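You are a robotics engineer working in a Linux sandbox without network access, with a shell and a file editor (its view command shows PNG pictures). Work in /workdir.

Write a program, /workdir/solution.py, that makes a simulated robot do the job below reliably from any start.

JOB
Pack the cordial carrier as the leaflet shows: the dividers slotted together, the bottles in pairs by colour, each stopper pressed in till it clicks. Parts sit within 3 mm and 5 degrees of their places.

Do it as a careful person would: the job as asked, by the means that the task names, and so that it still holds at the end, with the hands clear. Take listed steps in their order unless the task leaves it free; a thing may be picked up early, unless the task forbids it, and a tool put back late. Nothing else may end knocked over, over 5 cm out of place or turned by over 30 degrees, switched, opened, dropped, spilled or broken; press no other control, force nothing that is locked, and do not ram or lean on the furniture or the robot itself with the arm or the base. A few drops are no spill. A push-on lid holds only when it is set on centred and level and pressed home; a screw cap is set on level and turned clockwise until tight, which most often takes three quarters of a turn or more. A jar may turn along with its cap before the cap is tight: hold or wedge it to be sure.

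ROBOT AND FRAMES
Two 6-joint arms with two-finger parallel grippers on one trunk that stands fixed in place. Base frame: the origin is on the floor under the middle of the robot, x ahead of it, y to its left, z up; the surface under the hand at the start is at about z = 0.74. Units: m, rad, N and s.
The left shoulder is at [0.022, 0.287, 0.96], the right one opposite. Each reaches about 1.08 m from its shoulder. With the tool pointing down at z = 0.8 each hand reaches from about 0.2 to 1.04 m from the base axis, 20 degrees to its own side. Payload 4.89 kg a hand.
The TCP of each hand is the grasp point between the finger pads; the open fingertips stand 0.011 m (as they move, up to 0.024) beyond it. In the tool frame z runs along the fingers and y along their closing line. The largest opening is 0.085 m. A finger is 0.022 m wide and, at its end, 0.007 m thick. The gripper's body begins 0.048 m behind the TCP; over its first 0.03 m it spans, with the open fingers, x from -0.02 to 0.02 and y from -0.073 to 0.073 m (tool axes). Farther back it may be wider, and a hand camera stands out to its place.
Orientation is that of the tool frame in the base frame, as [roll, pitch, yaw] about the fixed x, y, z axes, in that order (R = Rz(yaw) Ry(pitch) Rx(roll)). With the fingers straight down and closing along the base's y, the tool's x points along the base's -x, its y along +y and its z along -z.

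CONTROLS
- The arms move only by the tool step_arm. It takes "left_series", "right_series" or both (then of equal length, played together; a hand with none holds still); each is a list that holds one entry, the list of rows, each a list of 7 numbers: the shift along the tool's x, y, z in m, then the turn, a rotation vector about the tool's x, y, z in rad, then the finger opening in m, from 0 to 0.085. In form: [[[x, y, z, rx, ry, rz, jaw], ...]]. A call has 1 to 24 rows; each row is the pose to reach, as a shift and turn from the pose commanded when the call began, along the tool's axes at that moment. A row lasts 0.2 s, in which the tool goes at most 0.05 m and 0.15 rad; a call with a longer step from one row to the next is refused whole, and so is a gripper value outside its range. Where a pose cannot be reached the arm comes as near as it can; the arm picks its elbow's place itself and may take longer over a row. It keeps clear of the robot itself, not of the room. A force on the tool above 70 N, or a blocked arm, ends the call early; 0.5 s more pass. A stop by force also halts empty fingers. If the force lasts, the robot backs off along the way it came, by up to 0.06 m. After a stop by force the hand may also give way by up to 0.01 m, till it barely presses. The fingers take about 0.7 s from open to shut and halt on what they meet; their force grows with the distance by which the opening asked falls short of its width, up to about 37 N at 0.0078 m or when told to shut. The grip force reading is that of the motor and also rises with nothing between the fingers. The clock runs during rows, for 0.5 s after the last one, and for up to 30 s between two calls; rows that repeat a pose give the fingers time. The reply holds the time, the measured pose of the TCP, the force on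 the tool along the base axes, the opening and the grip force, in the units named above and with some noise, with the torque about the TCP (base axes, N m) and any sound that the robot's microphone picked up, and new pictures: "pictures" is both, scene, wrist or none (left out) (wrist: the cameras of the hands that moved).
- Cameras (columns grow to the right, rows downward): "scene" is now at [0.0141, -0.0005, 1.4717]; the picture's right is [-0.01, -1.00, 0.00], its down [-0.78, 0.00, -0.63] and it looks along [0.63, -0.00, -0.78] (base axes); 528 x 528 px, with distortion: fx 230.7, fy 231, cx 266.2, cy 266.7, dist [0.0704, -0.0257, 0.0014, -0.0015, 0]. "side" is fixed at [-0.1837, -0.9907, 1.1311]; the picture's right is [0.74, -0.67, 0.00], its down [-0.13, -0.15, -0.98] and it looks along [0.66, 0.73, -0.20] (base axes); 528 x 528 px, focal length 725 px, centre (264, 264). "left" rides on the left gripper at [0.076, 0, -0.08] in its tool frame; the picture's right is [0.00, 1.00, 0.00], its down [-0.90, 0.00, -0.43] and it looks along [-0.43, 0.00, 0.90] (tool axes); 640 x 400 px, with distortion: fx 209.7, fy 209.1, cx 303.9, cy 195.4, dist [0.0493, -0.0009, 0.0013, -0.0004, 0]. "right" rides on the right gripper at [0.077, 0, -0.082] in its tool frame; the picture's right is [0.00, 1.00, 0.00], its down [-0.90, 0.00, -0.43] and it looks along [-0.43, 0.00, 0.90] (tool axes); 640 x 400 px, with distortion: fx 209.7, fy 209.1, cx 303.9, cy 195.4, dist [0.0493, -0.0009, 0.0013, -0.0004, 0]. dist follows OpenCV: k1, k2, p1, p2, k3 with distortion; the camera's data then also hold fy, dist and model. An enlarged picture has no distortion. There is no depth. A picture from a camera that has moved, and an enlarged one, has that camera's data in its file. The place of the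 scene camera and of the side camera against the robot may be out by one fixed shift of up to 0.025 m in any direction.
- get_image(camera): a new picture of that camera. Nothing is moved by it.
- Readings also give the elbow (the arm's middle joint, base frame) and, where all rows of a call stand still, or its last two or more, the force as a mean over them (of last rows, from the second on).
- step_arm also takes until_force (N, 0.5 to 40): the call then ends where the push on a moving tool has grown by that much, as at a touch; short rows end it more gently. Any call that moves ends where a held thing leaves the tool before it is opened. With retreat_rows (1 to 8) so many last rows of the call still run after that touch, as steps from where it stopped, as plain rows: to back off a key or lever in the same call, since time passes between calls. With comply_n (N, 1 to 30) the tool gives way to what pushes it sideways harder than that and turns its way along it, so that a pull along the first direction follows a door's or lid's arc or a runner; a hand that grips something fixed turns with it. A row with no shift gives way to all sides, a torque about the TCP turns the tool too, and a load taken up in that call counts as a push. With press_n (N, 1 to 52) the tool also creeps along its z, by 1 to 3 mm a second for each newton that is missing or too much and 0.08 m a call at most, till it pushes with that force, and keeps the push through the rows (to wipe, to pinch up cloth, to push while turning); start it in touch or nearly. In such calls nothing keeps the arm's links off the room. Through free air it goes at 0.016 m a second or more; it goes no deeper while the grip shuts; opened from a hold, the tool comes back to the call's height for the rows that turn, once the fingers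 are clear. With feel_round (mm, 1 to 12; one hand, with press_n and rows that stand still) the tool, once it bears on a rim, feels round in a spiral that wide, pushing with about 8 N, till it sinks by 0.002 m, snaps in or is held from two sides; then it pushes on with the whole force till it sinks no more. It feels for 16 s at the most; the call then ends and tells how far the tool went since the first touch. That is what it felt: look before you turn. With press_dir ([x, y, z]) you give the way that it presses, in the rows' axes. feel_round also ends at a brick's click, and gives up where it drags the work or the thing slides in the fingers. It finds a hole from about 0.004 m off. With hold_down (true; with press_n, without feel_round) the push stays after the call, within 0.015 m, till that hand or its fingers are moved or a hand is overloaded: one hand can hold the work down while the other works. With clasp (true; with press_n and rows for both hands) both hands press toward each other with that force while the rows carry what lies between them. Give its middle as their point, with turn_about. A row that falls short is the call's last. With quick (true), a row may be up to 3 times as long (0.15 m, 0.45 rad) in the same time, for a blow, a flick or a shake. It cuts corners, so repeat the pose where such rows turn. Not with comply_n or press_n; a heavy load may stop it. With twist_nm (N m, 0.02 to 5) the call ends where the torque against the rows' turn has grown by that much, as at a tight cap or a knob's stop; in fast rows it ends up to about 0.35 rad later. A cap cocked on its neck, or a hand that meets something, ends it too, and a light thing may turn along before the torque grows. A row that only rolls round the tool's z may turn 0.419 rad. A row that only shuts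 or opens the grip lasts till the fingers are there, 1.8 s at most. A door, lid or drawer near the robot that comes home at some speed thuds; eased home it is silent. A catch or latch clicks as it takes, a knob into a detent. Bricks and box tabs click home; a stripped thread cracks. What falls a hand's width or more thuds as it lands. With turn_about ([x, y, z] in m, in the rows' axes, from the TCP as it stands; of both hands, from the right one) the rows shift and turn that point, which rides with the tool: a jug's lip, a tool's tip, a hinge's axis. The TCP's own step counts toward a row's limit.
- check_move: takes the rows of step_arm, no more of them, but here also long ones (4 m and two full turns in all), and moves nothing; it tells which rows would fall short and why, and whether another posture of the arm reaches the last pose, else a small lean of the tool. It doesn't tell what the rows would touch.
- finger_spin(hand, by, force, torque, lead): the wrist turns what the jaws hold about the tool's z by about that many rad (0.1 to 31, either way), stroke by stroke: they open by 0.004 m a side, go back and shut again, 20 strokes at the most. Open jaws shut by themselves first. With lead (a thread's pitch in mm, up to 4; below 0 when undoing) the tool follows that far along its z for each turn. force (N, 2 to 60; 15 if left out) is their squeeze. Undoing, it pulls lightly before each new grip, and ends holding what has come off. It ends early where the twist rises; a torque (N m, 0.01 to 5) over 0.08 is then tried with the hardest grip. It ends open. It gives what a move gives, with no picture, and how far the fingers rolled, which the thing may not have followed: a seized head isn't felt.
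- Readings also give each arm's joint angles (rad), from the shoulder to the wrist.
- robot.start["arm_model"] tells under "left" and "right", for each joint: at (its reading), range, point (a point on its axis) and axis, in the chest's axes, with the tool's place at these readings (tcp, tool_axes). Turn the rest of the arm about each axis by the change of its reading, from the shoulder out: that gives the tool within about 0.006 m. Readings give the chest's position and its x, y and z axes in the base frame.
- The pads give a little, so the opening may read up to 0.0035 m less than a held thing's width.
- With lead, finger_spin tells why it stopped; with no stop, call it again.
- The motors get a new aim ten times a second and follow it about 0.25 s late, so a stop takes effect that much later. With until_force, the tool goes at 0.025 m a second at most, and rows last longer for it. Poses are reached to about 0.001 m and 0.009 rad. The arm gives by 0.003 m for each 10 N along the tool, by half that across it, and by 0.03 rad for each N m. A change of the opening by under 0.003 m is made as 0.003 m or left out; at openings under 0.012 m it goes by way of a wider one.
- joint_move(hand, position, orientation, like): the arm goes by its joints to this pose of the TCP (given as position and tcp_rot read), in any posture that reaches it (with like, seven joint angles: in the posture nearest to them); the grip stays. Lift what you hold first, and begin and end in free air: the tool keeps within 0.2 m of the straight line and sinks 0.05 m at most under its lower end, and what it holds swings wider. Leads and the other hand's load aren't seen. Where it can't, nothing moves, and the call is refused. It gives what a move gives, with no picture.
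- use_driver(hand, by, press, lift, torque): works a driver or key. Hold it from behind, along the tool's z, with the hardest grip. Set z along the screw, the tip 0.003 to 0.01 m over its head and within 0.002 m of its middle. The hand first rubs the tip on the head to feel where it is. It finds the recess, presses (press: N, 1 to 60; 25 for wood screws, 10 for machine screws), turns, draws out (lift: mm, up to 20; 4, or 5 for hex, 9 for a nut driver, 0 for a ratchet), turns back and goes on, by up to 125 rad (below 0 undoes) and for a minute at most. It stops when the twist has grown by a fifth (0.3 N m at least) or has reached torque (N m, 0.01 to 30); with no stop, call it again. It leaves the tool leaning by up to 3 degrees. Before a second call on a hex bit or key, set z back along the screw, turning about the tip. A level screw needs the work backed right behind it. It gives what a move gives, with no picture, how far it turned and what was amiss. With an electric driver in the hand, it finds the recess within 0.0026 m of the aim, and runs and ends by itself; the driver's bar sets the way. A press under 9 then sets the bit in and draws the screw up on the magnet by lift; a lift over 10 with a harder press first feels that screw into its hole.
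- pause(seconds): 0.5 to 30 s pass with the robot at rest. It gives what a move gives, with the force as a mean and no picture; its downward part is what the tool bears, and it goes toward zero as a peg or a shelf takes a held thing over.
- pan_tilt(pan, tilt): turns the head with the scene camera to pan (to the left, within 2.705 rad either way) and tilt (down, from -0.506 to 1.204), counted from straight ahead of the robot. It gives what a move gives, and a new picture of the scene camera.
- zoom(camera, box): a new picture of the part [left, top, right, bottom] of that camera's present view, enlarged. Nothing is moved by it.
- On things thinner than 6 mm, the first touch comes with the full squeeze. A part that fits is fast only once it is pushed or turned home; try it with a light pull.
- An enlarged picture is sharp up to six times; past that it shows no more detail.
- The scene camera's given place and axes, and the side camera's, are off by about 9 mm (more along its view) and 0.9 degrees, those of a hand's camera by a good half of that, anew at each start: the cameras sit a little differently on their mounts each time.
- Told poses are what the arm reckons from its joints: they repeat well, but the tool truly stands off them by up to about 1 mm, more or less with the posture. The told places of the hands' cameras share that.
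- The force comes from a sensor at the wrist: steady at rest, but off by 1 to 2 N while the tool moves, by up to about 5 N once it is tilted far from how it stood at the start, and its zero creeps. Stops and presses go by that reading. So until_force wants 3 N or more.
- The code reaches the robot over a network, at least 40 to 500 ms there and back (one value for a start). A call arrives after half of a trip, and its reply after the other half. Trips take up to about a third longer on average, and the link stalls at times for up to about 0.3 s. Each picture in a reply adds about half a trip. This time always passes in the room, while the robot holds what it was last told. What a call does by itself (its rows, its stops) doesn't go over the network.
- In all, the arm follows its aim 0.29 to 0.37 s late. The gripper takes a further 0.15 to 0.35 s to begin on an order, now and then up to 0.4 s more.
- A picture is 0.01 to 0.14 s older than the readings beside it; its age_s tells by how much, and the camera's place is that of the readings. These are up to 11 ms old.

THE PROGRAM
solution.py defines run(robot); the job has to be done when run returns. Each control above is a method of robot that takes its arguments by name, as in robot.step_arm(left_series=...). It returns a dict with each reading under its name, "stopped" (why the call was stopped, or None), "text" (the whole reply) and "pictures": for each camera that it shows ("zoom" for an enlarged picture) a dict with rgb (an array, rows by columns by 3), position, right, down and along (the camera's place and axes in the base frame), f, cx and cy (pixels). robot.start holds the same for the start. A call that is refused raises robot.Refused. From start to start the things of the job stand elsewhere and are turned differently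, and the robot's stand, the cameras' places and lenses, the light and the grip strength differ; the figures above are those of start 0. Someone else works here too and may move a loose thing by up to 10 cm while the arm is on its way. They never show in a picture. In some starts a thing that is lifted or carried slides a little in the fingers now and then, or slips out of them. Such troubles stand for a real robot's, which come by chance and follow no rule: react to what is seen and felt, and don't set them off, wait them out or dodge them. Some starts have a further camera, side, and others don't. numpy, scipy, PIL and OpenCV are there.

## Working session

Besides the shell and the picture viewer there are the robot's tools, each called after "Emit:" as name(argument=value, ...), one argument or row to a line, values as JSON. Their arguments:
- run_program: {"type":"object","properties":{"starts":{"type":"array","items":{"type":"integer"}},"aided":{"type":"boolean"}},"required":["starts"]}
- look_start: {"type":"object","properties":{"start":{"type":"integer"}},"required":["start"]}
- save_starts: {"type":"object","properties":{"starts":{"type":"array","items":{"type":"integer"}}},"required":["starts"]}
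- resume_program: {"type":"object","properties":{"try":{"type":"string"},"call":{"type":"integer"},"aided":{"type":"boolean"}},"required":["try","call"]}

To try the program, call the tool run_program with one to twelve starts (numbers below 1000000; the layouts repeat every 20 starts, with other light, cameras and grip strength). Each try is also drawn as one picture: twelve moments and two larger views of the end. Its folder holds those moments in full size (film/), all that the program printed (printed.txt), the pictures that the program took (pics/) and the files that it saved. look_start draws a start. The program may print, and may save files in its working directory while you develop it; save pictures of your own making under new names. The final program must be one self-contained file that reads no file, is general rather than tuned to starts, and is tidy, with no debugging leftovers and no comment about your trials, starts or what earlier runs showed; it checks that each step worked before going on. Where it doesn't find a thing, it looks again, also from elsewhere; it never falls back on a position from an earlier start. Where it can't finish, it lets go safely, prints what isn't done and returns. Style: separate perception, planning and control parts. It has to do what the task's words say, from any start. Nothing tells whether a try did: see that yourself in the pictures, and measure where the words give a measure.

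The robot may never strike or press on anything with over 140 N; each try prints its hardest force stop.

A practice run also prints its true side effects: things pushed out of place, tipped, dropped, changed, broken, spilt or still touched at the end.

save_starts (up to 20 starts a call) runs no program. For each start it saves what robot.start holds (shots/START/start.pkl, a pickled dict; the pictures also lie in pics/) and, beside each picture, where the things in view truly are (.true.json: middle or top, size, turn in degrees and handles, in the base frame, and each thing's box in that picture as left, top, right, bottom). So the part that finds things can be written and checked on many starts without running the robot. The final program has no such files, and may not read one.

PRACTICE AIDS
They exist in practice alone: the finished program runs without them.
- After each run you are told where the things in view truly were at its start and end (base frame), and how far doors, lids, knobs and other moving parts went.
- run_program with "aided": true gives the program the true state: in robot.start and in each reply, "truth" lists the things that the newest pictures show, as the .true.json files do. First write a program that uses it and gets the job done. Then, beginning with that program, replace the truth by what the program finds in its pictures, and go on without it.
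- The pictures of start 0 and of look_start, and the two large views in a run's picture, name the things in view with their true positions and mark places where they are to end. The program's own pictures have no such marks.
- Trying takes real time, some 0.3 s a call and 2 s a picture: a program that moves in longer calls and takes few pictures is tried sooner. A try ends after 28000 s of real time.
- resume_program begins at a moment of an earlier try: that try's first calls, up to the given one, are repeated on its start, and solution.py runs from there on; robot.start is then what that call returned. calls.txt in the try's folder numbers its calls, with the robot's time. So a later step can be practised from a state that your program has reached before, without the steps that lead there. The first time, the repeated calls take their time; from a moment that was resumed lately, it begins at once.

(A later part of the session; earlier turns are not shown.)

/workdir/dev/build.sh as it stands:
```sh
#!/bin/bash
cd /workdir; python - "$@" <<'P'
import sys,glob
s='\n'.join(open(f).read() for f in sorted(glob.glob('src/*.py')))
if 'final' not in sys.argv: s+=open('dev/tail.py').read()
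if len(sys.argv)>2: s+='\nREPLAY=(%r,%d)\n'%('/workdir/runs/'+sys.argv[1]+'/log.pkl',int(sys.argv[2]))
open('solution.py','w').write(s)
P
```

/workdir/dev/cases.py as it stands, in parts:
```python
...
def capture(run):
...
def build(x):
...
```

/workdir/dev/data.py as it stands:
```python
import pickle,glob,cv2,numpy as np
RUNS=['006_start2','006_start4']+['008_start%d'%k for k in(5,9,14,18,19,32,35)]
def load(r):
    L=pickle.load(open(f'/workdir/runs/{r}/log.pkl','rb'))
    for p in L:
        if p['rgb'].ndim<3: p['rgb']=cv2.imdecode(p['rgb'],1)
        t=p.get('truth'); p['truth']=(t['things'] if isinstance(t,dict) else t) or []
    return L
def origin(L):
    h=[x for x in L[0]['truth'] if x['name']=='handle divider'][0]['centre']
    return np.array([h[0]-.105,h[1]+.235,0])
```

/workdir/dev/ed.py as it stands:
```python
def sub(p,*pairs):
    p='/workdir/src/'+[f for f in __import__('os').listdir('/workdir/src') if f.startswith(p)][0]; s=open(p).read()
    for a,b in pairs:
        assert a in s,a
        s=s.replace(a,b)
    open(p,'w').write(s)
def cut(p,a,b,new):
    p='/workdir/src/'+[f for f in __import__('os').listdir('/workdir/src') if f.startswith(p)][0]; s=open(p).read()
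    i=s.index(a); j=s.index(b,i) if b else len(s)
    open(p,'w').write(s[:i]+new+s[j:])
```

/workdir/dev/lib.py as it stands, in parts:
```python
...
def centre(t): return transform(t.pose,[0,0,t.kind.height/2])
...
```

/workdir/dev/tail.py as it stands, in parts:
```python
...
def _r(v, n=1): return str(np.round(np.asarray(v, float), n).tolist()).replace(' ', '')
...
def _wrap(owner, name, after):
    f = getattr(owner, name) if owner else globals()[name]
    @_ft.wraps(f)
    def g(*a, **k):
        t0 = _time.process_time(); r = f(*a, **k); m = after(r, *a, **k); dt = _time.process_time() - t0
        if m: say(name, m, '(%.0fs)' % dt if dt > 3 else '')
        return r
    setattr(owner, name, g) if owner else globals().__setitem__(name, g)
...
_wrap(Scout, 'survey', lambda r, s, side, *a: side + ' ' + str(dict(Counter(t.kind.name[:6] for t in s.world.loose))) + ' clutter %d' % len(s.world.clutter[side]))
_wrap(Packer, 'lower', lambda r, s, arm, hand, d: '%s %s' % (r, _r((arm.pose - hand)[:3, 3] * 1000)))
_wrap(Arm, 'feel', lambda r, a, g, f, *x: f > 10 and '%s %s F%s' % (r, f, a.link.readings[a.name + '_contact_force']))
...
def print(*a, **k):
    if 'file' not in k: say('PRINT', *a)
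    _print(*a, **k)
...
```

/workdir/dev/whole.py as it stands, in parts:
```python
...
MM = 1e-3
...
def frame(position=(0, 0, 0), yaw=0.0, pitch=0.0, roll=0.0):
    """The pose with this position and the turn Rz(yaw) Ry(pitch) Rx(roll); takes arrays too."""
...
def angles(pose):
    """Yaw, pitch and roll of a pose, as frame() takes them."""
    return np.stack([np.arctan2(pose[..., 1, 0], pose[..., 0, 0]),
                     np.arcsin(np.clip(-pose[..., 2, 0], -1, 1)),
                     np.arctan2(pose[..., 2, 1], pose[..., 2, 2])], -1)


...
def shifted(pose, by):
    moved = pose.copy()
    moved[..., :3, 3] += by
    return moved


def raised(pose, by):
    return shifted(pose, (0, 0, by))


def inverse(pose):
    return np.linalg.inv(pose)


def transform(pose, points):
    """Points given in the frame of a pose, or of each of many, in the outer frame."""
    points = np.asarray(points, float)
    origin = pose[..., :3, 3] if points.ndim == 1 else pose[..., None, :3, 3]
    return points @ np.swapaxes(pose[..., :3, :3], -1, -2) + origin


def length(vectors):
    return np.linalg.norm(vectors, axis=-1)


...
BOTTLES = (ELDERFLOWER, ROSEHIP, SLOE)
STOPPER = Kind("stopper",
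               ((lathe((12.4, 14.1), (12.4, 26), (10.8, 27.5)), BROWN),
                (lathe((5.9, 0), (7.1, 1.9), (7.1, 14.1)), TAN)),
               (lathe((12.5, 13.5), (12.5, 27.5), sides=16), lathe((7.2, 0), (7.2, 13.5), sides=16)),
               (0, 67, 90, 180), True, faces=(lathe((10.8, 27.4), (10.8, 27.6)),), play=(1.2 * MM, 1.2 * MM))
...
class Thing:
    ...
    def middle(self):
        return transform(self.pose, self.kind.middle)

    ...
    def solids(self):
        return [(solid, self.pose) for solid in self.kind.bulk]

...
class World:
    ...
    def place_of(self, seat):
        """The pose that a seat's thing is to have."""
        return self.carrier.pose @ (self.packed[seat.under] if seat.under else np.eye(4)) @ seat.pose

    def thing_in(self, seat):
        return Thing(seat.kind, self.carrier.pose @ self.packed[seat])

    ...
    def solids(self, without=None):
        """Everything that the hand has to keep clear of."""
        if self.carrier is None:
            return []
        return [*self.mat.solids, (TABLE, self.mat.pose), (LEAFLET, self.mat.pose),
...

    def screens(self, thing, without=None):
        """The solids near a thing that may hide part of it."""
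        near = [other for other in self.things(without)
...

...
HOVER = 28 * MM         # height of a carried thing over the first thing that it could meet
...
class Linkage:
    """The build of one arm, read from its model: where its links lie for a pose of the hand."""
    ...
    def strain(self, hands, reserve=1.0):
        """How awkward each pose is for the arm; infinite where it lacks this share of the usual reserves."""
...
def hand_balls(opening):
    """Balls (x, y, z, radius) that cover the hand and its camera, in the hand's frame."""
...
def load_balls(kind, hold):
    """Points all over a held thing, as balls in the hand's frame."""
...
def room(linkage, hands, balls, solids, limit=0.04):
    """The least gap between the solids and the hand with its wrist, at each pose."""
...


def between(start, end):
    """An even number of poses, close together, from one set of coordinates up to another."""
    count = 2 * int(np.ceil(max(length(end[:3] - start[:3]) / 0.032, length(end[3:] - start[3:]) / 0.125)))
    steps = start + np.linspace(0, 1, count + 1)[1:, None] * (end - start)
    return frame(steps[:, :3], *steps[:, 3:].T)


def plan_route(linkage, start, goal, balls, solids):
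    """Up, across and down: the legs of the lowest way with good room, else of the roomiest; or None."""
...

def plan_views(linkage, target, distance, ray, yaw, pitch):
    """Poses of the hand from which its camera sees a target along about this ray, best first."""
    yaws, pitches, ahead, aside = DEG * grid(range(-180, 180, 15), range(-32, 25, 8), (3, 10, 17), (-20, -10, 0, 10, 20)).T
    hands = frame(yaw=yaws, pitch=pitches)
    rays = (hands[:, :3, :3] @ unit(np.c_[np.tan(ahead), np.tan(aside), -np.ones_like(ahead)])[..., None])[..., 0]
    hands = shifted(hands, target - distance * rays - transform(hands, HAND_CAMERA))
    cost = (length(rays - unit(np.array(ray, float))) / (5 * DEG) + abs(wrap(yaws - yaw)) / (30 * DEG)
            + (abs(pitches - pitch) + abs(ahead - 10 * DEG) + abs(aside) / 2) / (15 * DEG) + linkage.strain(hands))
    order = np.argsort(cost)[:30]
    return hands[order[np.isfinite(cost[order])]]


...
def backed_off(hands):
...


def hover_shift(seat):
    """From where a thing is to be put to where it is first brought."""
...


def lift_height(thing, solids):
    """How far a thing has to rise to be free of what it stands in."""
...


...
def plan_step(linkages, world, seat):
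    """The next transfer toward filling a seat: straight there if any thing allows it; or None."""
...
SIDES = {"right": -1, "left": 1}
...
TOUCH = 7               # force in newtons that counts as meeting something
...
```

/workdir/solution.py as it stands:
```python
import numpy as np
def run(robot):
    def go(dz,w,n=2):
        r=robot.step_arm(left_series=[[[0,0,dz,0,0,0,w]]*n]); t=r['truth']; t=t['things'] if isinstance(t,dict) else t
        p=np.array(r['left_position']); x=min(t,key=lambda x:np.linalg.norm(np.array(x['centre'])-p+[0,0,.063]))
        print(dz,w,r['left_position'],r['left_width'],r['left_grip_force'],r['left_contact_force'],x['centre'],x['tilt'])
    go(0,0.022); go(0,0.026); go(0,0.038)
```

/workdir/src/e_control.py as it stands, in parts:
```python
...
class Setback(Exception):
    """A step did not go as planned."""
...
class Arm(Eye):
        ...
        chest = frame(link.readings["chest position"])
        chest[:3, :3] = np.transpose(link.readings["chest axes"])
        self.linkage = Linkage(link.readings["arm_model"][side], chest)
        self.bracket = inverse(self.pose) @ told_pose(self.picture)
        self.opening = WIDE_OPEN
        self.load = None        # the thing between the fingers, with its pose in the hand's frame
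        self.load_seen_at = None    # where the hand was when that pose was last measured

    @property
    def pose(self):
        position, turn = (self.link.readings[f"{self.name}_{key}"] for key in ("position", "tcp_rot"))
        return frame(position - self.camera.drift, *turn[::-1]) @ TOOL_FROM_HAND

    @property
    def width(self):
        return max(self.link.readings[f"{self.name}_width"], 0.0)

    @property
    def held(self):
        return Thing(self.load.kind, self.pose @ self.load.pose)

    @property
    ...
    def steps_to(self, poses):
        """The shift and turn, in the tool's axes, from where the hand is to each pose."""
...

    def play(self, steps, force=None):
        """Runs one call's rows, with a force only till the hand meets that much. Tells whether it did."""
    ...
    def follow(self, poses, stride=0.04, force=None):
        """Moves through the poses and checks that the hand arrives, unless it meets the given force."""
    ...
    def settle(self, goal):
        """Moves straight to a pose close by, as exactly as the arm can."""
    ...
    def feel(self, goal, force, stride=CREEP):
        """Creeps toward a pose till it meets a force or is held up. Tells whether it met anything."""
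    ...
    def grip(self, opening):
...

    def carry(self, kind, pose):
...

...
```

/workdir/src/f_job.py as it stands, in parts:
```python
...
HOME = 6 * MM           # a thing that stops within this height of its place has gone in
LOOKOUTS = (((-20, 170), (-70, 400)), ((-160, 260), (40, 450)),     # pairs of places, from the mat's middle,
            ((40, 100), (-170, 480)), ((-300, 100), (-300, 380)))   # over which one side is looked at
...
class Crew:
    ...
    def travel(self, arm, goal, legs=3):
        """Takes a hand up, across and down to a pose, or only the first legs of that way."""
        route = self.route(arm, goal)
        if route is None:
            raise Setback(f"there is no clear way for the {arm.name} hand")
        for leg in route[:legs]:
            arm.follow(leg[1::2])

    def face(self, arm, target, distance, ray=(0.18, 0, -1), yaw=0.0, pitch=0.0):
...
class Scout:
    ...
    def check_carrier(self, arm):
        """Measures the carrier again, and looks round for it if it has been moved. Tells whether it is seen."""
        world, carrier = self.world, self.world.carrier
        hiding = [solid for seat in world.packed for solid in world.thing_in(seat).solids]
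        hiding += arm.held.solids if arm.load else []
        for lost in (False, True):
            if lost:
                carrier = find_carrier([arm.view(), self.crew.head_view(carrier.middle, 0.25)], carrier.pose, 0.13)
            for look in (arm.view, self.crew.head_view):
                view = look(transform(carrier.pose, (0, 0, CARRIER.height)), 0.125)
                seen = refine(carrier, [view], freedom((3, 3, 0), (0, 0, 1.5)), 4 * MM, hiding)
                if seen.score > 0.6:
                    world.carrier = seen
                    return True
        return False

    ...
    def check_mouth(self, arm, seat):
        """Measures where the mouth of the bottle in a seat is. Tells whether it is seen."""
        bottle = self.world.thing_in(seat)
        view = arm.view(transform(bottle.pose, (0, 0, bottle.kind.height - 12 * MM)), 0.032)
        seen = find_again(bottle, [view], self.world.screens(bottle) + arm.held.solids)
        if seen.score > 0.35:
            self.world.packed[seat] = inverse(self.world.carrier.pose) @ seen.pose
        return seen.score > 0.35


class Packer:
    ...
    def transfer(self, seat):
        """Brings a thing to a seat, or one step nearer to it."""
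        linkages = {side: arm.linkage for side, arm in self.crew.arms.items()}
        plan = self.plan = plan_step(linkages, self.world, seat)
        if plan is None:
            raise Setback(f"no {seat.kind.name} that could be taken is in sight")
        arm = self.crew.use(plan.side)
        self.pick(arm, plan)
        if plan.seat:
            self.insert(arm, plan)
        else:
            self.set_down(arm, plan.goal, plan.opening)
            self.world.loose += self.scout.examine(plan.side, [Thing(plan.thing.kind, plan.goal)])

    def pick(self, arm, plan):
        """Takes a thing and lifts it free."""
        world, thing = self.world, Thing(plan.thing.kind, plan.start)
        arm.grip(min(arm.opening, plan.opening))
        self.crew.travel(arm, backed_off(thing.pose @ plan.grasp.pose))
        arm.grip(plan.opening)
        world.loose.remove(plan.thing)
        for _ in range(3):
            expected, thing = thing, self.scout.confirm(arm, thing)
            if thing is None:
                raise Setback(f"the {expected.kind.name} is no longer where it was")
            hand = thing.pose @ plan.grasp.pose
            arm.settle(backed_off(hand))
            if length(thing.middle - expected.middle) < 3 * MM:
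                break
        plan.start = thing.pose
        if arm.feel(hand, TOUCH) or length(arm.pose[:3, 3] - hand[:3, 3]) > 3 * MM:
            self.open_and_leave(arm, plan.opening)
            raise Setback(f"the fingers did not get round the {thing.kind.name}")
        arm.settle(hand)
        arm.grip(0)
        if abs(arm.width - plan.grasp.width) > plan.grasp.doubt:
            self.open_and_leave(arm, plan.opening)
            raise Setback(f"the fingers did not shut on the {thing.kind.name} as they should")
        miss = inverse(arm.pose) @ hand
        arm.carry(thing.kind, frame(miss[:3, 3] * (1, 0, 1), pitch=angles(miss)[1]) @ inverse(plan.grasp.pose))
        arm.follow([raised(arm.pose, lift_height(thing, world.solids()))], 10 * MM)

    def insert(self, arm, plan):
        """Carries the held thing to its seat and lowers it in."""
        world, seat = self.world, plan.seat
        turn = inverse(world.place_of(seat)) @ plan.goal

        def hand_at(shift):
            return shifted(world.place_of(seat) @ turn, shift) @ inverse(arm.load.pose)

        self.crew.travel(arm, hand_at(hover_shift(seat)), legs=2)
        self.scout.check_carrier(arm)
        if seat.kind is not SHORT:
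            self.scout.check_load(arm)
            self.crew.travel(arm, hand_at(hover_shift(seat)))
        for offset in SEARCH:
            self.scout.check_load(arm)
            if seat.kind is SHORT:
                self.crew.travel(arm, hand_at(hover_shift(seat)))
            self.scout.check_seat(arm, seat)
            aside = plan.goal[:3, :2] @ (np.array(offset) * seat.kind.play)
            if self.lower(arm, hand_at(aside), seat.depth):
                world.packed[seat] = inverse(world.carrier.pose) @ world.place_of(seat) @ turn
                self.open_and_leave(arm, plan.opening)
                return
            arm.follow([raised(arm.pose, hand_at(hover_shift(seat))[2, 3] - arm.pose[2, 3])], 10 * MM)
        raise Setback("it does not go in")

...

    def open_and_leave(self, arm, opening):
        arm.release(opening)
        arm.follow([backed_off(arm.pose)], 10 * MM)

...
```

```bash
cd /workdir && python - <<'E'
import sys; sys.path.insert(0,'dev')
from ed import *
sub('d_',("""def plan_views(""",'''def kept_low(linkage, start, goal, legs, balls, solids):
    """A route whose crossing is only as high as what lies under it, so that nothing can fall far from the hand."""
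    up, across, down = legs
    if not len(across):
        return legs
    lowered = np.array([raised(across, -sink) for sink in np.arange(0, 0.2, 0.01)])
    roomy = (room(linkage, lowered, balls, solids) > HOVER + 5 * MM) & np.isfinite(linkage.strain(lowered, 0.3))
    lowest = lowered[np.maximum(np.cumprod(roomy, 0).sum(0) - 1, 0), np.arange(len(across)), 2, 3]
    lowest[[0, -1]] = np.maximum(lowest[[0, -1]], (start[2, 3], goal[2, 3]))
    steps = np.arange(len(across))
    across = across.copy()
    across[:, 2, 3] = (lowest - 0.012 * abs(steps[:, None] - steps)).max(1)
    return up[up[:, 2, 3] <= across[0, 2, 3]], across, down[down[:, 2, 3] <= across[-1, 2, 3] + 0.1 * MM]


def plan_views('''),
('''    """An even number of poses, close together, from one set of coordinates up to another."""
    count = 2 * int(np.ceil(max(length(end[:3] - start[:3]) / 0.032, length(end[3:] - start[3:]) / 0.125)))''',
'''    """An even number of poses, close together, from one set of coordinates up to another."""
    count = 2 * int(np.ceil(max(length(end[:3] - start[:3]) / 0.032, length(end[3:] - start[3:]) / 0.125)))'''))
sub('f_',("""        for leg in route[:legs]:
            arm.follow(leg[1::2])
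""","""        if arm.load and arm.load.kind is STOPPER:       # it would bounce and roll off the table
            route = kept_low(arm.linkage, arm.pose, goal, route, arm.balls, self.world.solids())
        for leg in route[:legs]:
            arm.follow(leg[::-2][::-1])
"""),
("""        plan.start = thing.pose
        if arm.feel(hand, TOUCH) or length(arm.pose[:3, 3] - hand[:3, 3]) > 3 * MM:
            self.open_and_leave(arm, plan.opening)
            raise Setback(f"the fingers did not get round the {thing.kind.name}")
        arm.settle(hand)
        arm.grip(0)
        if abs(arm.width - plan.grasp.width) > plan.grasp.doubt:
            self.open_and_leave(arm, plan.opening)
            raise Setback(f"the fingers did not shut on the {thing.kind.name} as they should")
        miss = inverse(arm.pose) @ hand
        arm.carry(thing.kind, frame(miss[:3, 3] * (1, 0, 1), pitch=angles(miss)[1]) @ inverse(plan.grasp.pose))
        arm.follow([raised(arm.pose, lift_height(thing, world.solids()))], 10 * MM)
""","""        plan.start = thing.pose
        self.close_on(arm, hand, plan)
        miss = inverse(arm.pose) @ hand
        arm.carry(thing.kind, frame(miss[:3, 3] * (1, 0, 1), pitch=angles(miss)[1]) @ inverse(plan.grasp.pose))
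        arm.follow([raised(arm.pose, lift_height(thing, world.solids()))], 10 * MM)

    def close_on(self, arm, hand, plan):
        \"\"\"Feels its way down to a pose and shuts the fingers on the thing there.\"\"\"
        if arm.feel(hand, TOUCH) or length(arm.pose[:3, 3] - hand[:3, 3]) > 3 * MM:
            self.open_and_leave(arm, plan.opening)
            raise Setback(f"the fingers did not get round the {plan.thing.kind.name}")
        arm.settle(hand)
        arm.grip(0)
        if abs(arm.width - plan.grasp.width) > plan.grasp.doubt:
            self.open_and_leave(arm, plan.opening)
            raise Setback(f"the fingers did not shut on the {plan.thing.kind.name} as they should")
"""),
("""                world.packed[seat] = inverse(world.carrier.pose) @ world.place_of(seat) @ turn
                self.open_and_leave(arm, plan.opening)
                return
""","""                world.packed[seat] = inverse(world.carrier.pose) @ world.place_of(seat) @ turn
                self.stand_and_leave(arm, plan.opening)
                return
"""),
("""    def open_and_leave(self, arm, opening):
""",'''    def centre(self, arm, plan):
        """Checks how a bottle stands in its cell, and takes it once more if it is off the middle."""
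        world, seat = self.world, plan.seat
        for _ in range(2):
            if not self.scout.check_mouth(arm, seat):
                return
            standing = world.thing_in(seat).pose
            shift = (world.place_of(seat) - standing)[:3, 3] * (1, 1, 0)
            if length(shift) < OFF_CENTRE:
                return
            hand = standing @ plan.grasp.pose
            arm.settle(backed_off(hand))
            self.close_on(arm, hand, plan)
            arm.settle(raised(hand, 6 * MM))
            arm.settle(shifted(raised(hand, 6 * MM), shift))
            arm.feel(raised(arm.pose, -20 * MM), TOUCH)
            self.stand_and_leave(arm, plan.opening)

    def stand_and_leave(self, arm, opening):
        """Lets go of a thing that has touched down, once it stands firmly and will not rock."""
        arm.play(arm.steps_to([raised(arm.pose, -2 * MM)] * 2))
        self.open_and_leave(arm, opening)

    def open_and_leave(self, arm, opening):
'''),
("""            self.insert(arm, plan)
        else:""","""            self.insert(arm, plan)
            if seat.kind in BOTTLES:
                self.centre(arm, plan)
        else:"""),
("self.world.screens(bottle) + arm.held.solids)","self.world.screens(bottle) + arm.load_solids)"),
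("""        hiding = [solid for seat in world.packed for solid in world.thing_in(seat).solids]
        hiding += arm.held.solids if arm.load else []
""","""        hiding = [solid for seat in world.packed for solid in world.thing_in(seat).solids] + arm.load_solids
"""),
("""LOOKOUTS = (((""","""OFF_CENTRE = 2 * MM     # a bottle that stands this far from the middle of its cell is set right
LOOKOUTS = ((("""))
sub('e_',("""    @property
    def balls(self):""","""    @property
    def load_solids(self):
        return self.held.solids if self.load else []

    @property
    def balls(self):"""))
s=open('dev/tail.py').read()
s=s.replace("_wrap(Packer, 'lower'","""def _mouth(r, s, arm, seat):
    if not r: return 'UNSEEN'
    t = s.world.thing_in(seat); X = _T[0] or []; c = [x for x in X if x['name'].startswith('bottle carrier')]; b = [x for x in X if 'gift' in x['name']]
    m = '%s off%s' % (seat.name[:9].replace(' ', '_'), _r((s.world.packed[seat] - seat.pose)[:2, 3] * 1000))
    if c and b: m += ' true' + _r(((np.array(min(b, key=lambda x: length(x['centre'] - t.middle))['centre']) - c[0]['centre']) - seat.pose[:3, 3])[:2] * 1000)
    return m + (' held' if arm.load else ' free')
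_wrap(Scout, 'check_mouth', _mouth)
_wrap(Packer, 'lower'""")
open('dev/tail.py','w').write(s)
E
cat > dev/l1.py <<'E'
from lib import *
from cases import build,capture
import pickle
L=pickle.load(open('/workdir/runs/017_start44/log.pkl','rb'))[0][2]
chest=frame(L['chest position']); chest[:3,:3]=np.transpose(L['chest axes'])
lk={s:Linkage(L['arm_model'][s],chest) for s in SIDES}
for run in('017_start44','017_start42'):
  for c in [c for c in capture(run) if c['f']=='plan_step' and 'stopper' in c['args'][2][1]][:6]:
    _,w,seat=build(c['args']); p=plan_step(lk,w,seat)
    if not p: continue
    hold=p.grasp.pose; solids=w.solids(without=p.thing); balls=np.r_[hand_balls(p.grasp.width),load_balls(STOPPER,inverse(hold))]
    a=raised(p.start@hold,.02); b=shifted(p.goal@hold,hover_shift(p.seat)); r=plan_route(lk[p.side],a,b,balls,solids); t0=time.time(); k=kept_low(lk[p.side],a,b,r,balls,solids)
    foot=lambda P:(transform(P@inverse(hold),STOPPER.corners)[...,2].min(-1)*1000-751).round().astype(int)
    print(p.side,p.seat is not None,'%.1fs'%(time.time()-t0),'flat',foot(r[1])[[0,-1]],'low',[len(x) for x in k],foot(k[1])[1::2],'room %.0f'%(room(lk[p.side],k[1],balls,solids).min()*1000))
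E
cd dev && OMP_NUM_THREADS=1 timeout 500 python l1.py
```

```text
right True 0.1s flat [185 185] low [1, 22, 2] [ 49  73  97 121 145 165 175 185 185 185 175] room 35
right True 0.2s flat [185 185] low [1, 26, 2] [ 35  45  55  45  49  73  97 121 145 165 185 185 175] room 34
right True 0.1s flat [185 185] low [2, 16, 2] [ 55  47  71  95 119 143 165 175] room 33
right True 0.2s flat [185 185] low [2, 30, 2] [ 55  55  55  55  55  61  85 109 133 155 165 175 175 175 175] room 33
right True 0.2s flat [185 185] low [3, 26, 2] [ 55  55  55  65  65  65  85 109 133 155 175 185 175] room 34
right True 0.2s flat [185 185] low [2, 22, 2] [ 55  55  73  97 121 145 165 175 185 175 175] room 33
right True 0.2s flat [185 185] low [1, 30, 2] [ 55  55  55  75  99 123 145 165 175 185 185 185 185 185 175] room 34
right True 0.1s flat [185 185] low [2, 20, 2] [ 55  55  69  93 117 141 165 185 185 175] room 33
right True 0.1s flat [185 185] low [2, 16, 2] [ 55  55  71  95 119 143 165 175] room 34
right False 0.2s flat [164 164] low [1, 38, 4] [ 34  44  44  44  34  34  46  70  94  94 108 132 144 154 154 142 118  94  70] room 33
left False 0.0s flat [134 134] low [0, 4, 1] [34 34] room 33
right False 0.1s flat [134 134] low [2, 18, 2] [54 54 54 54 54 54 54 44 44] room 34
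```

```bash
cd /workdir && bash dev/build.sh && python -c "import solution"
```

```text
(no output)
```

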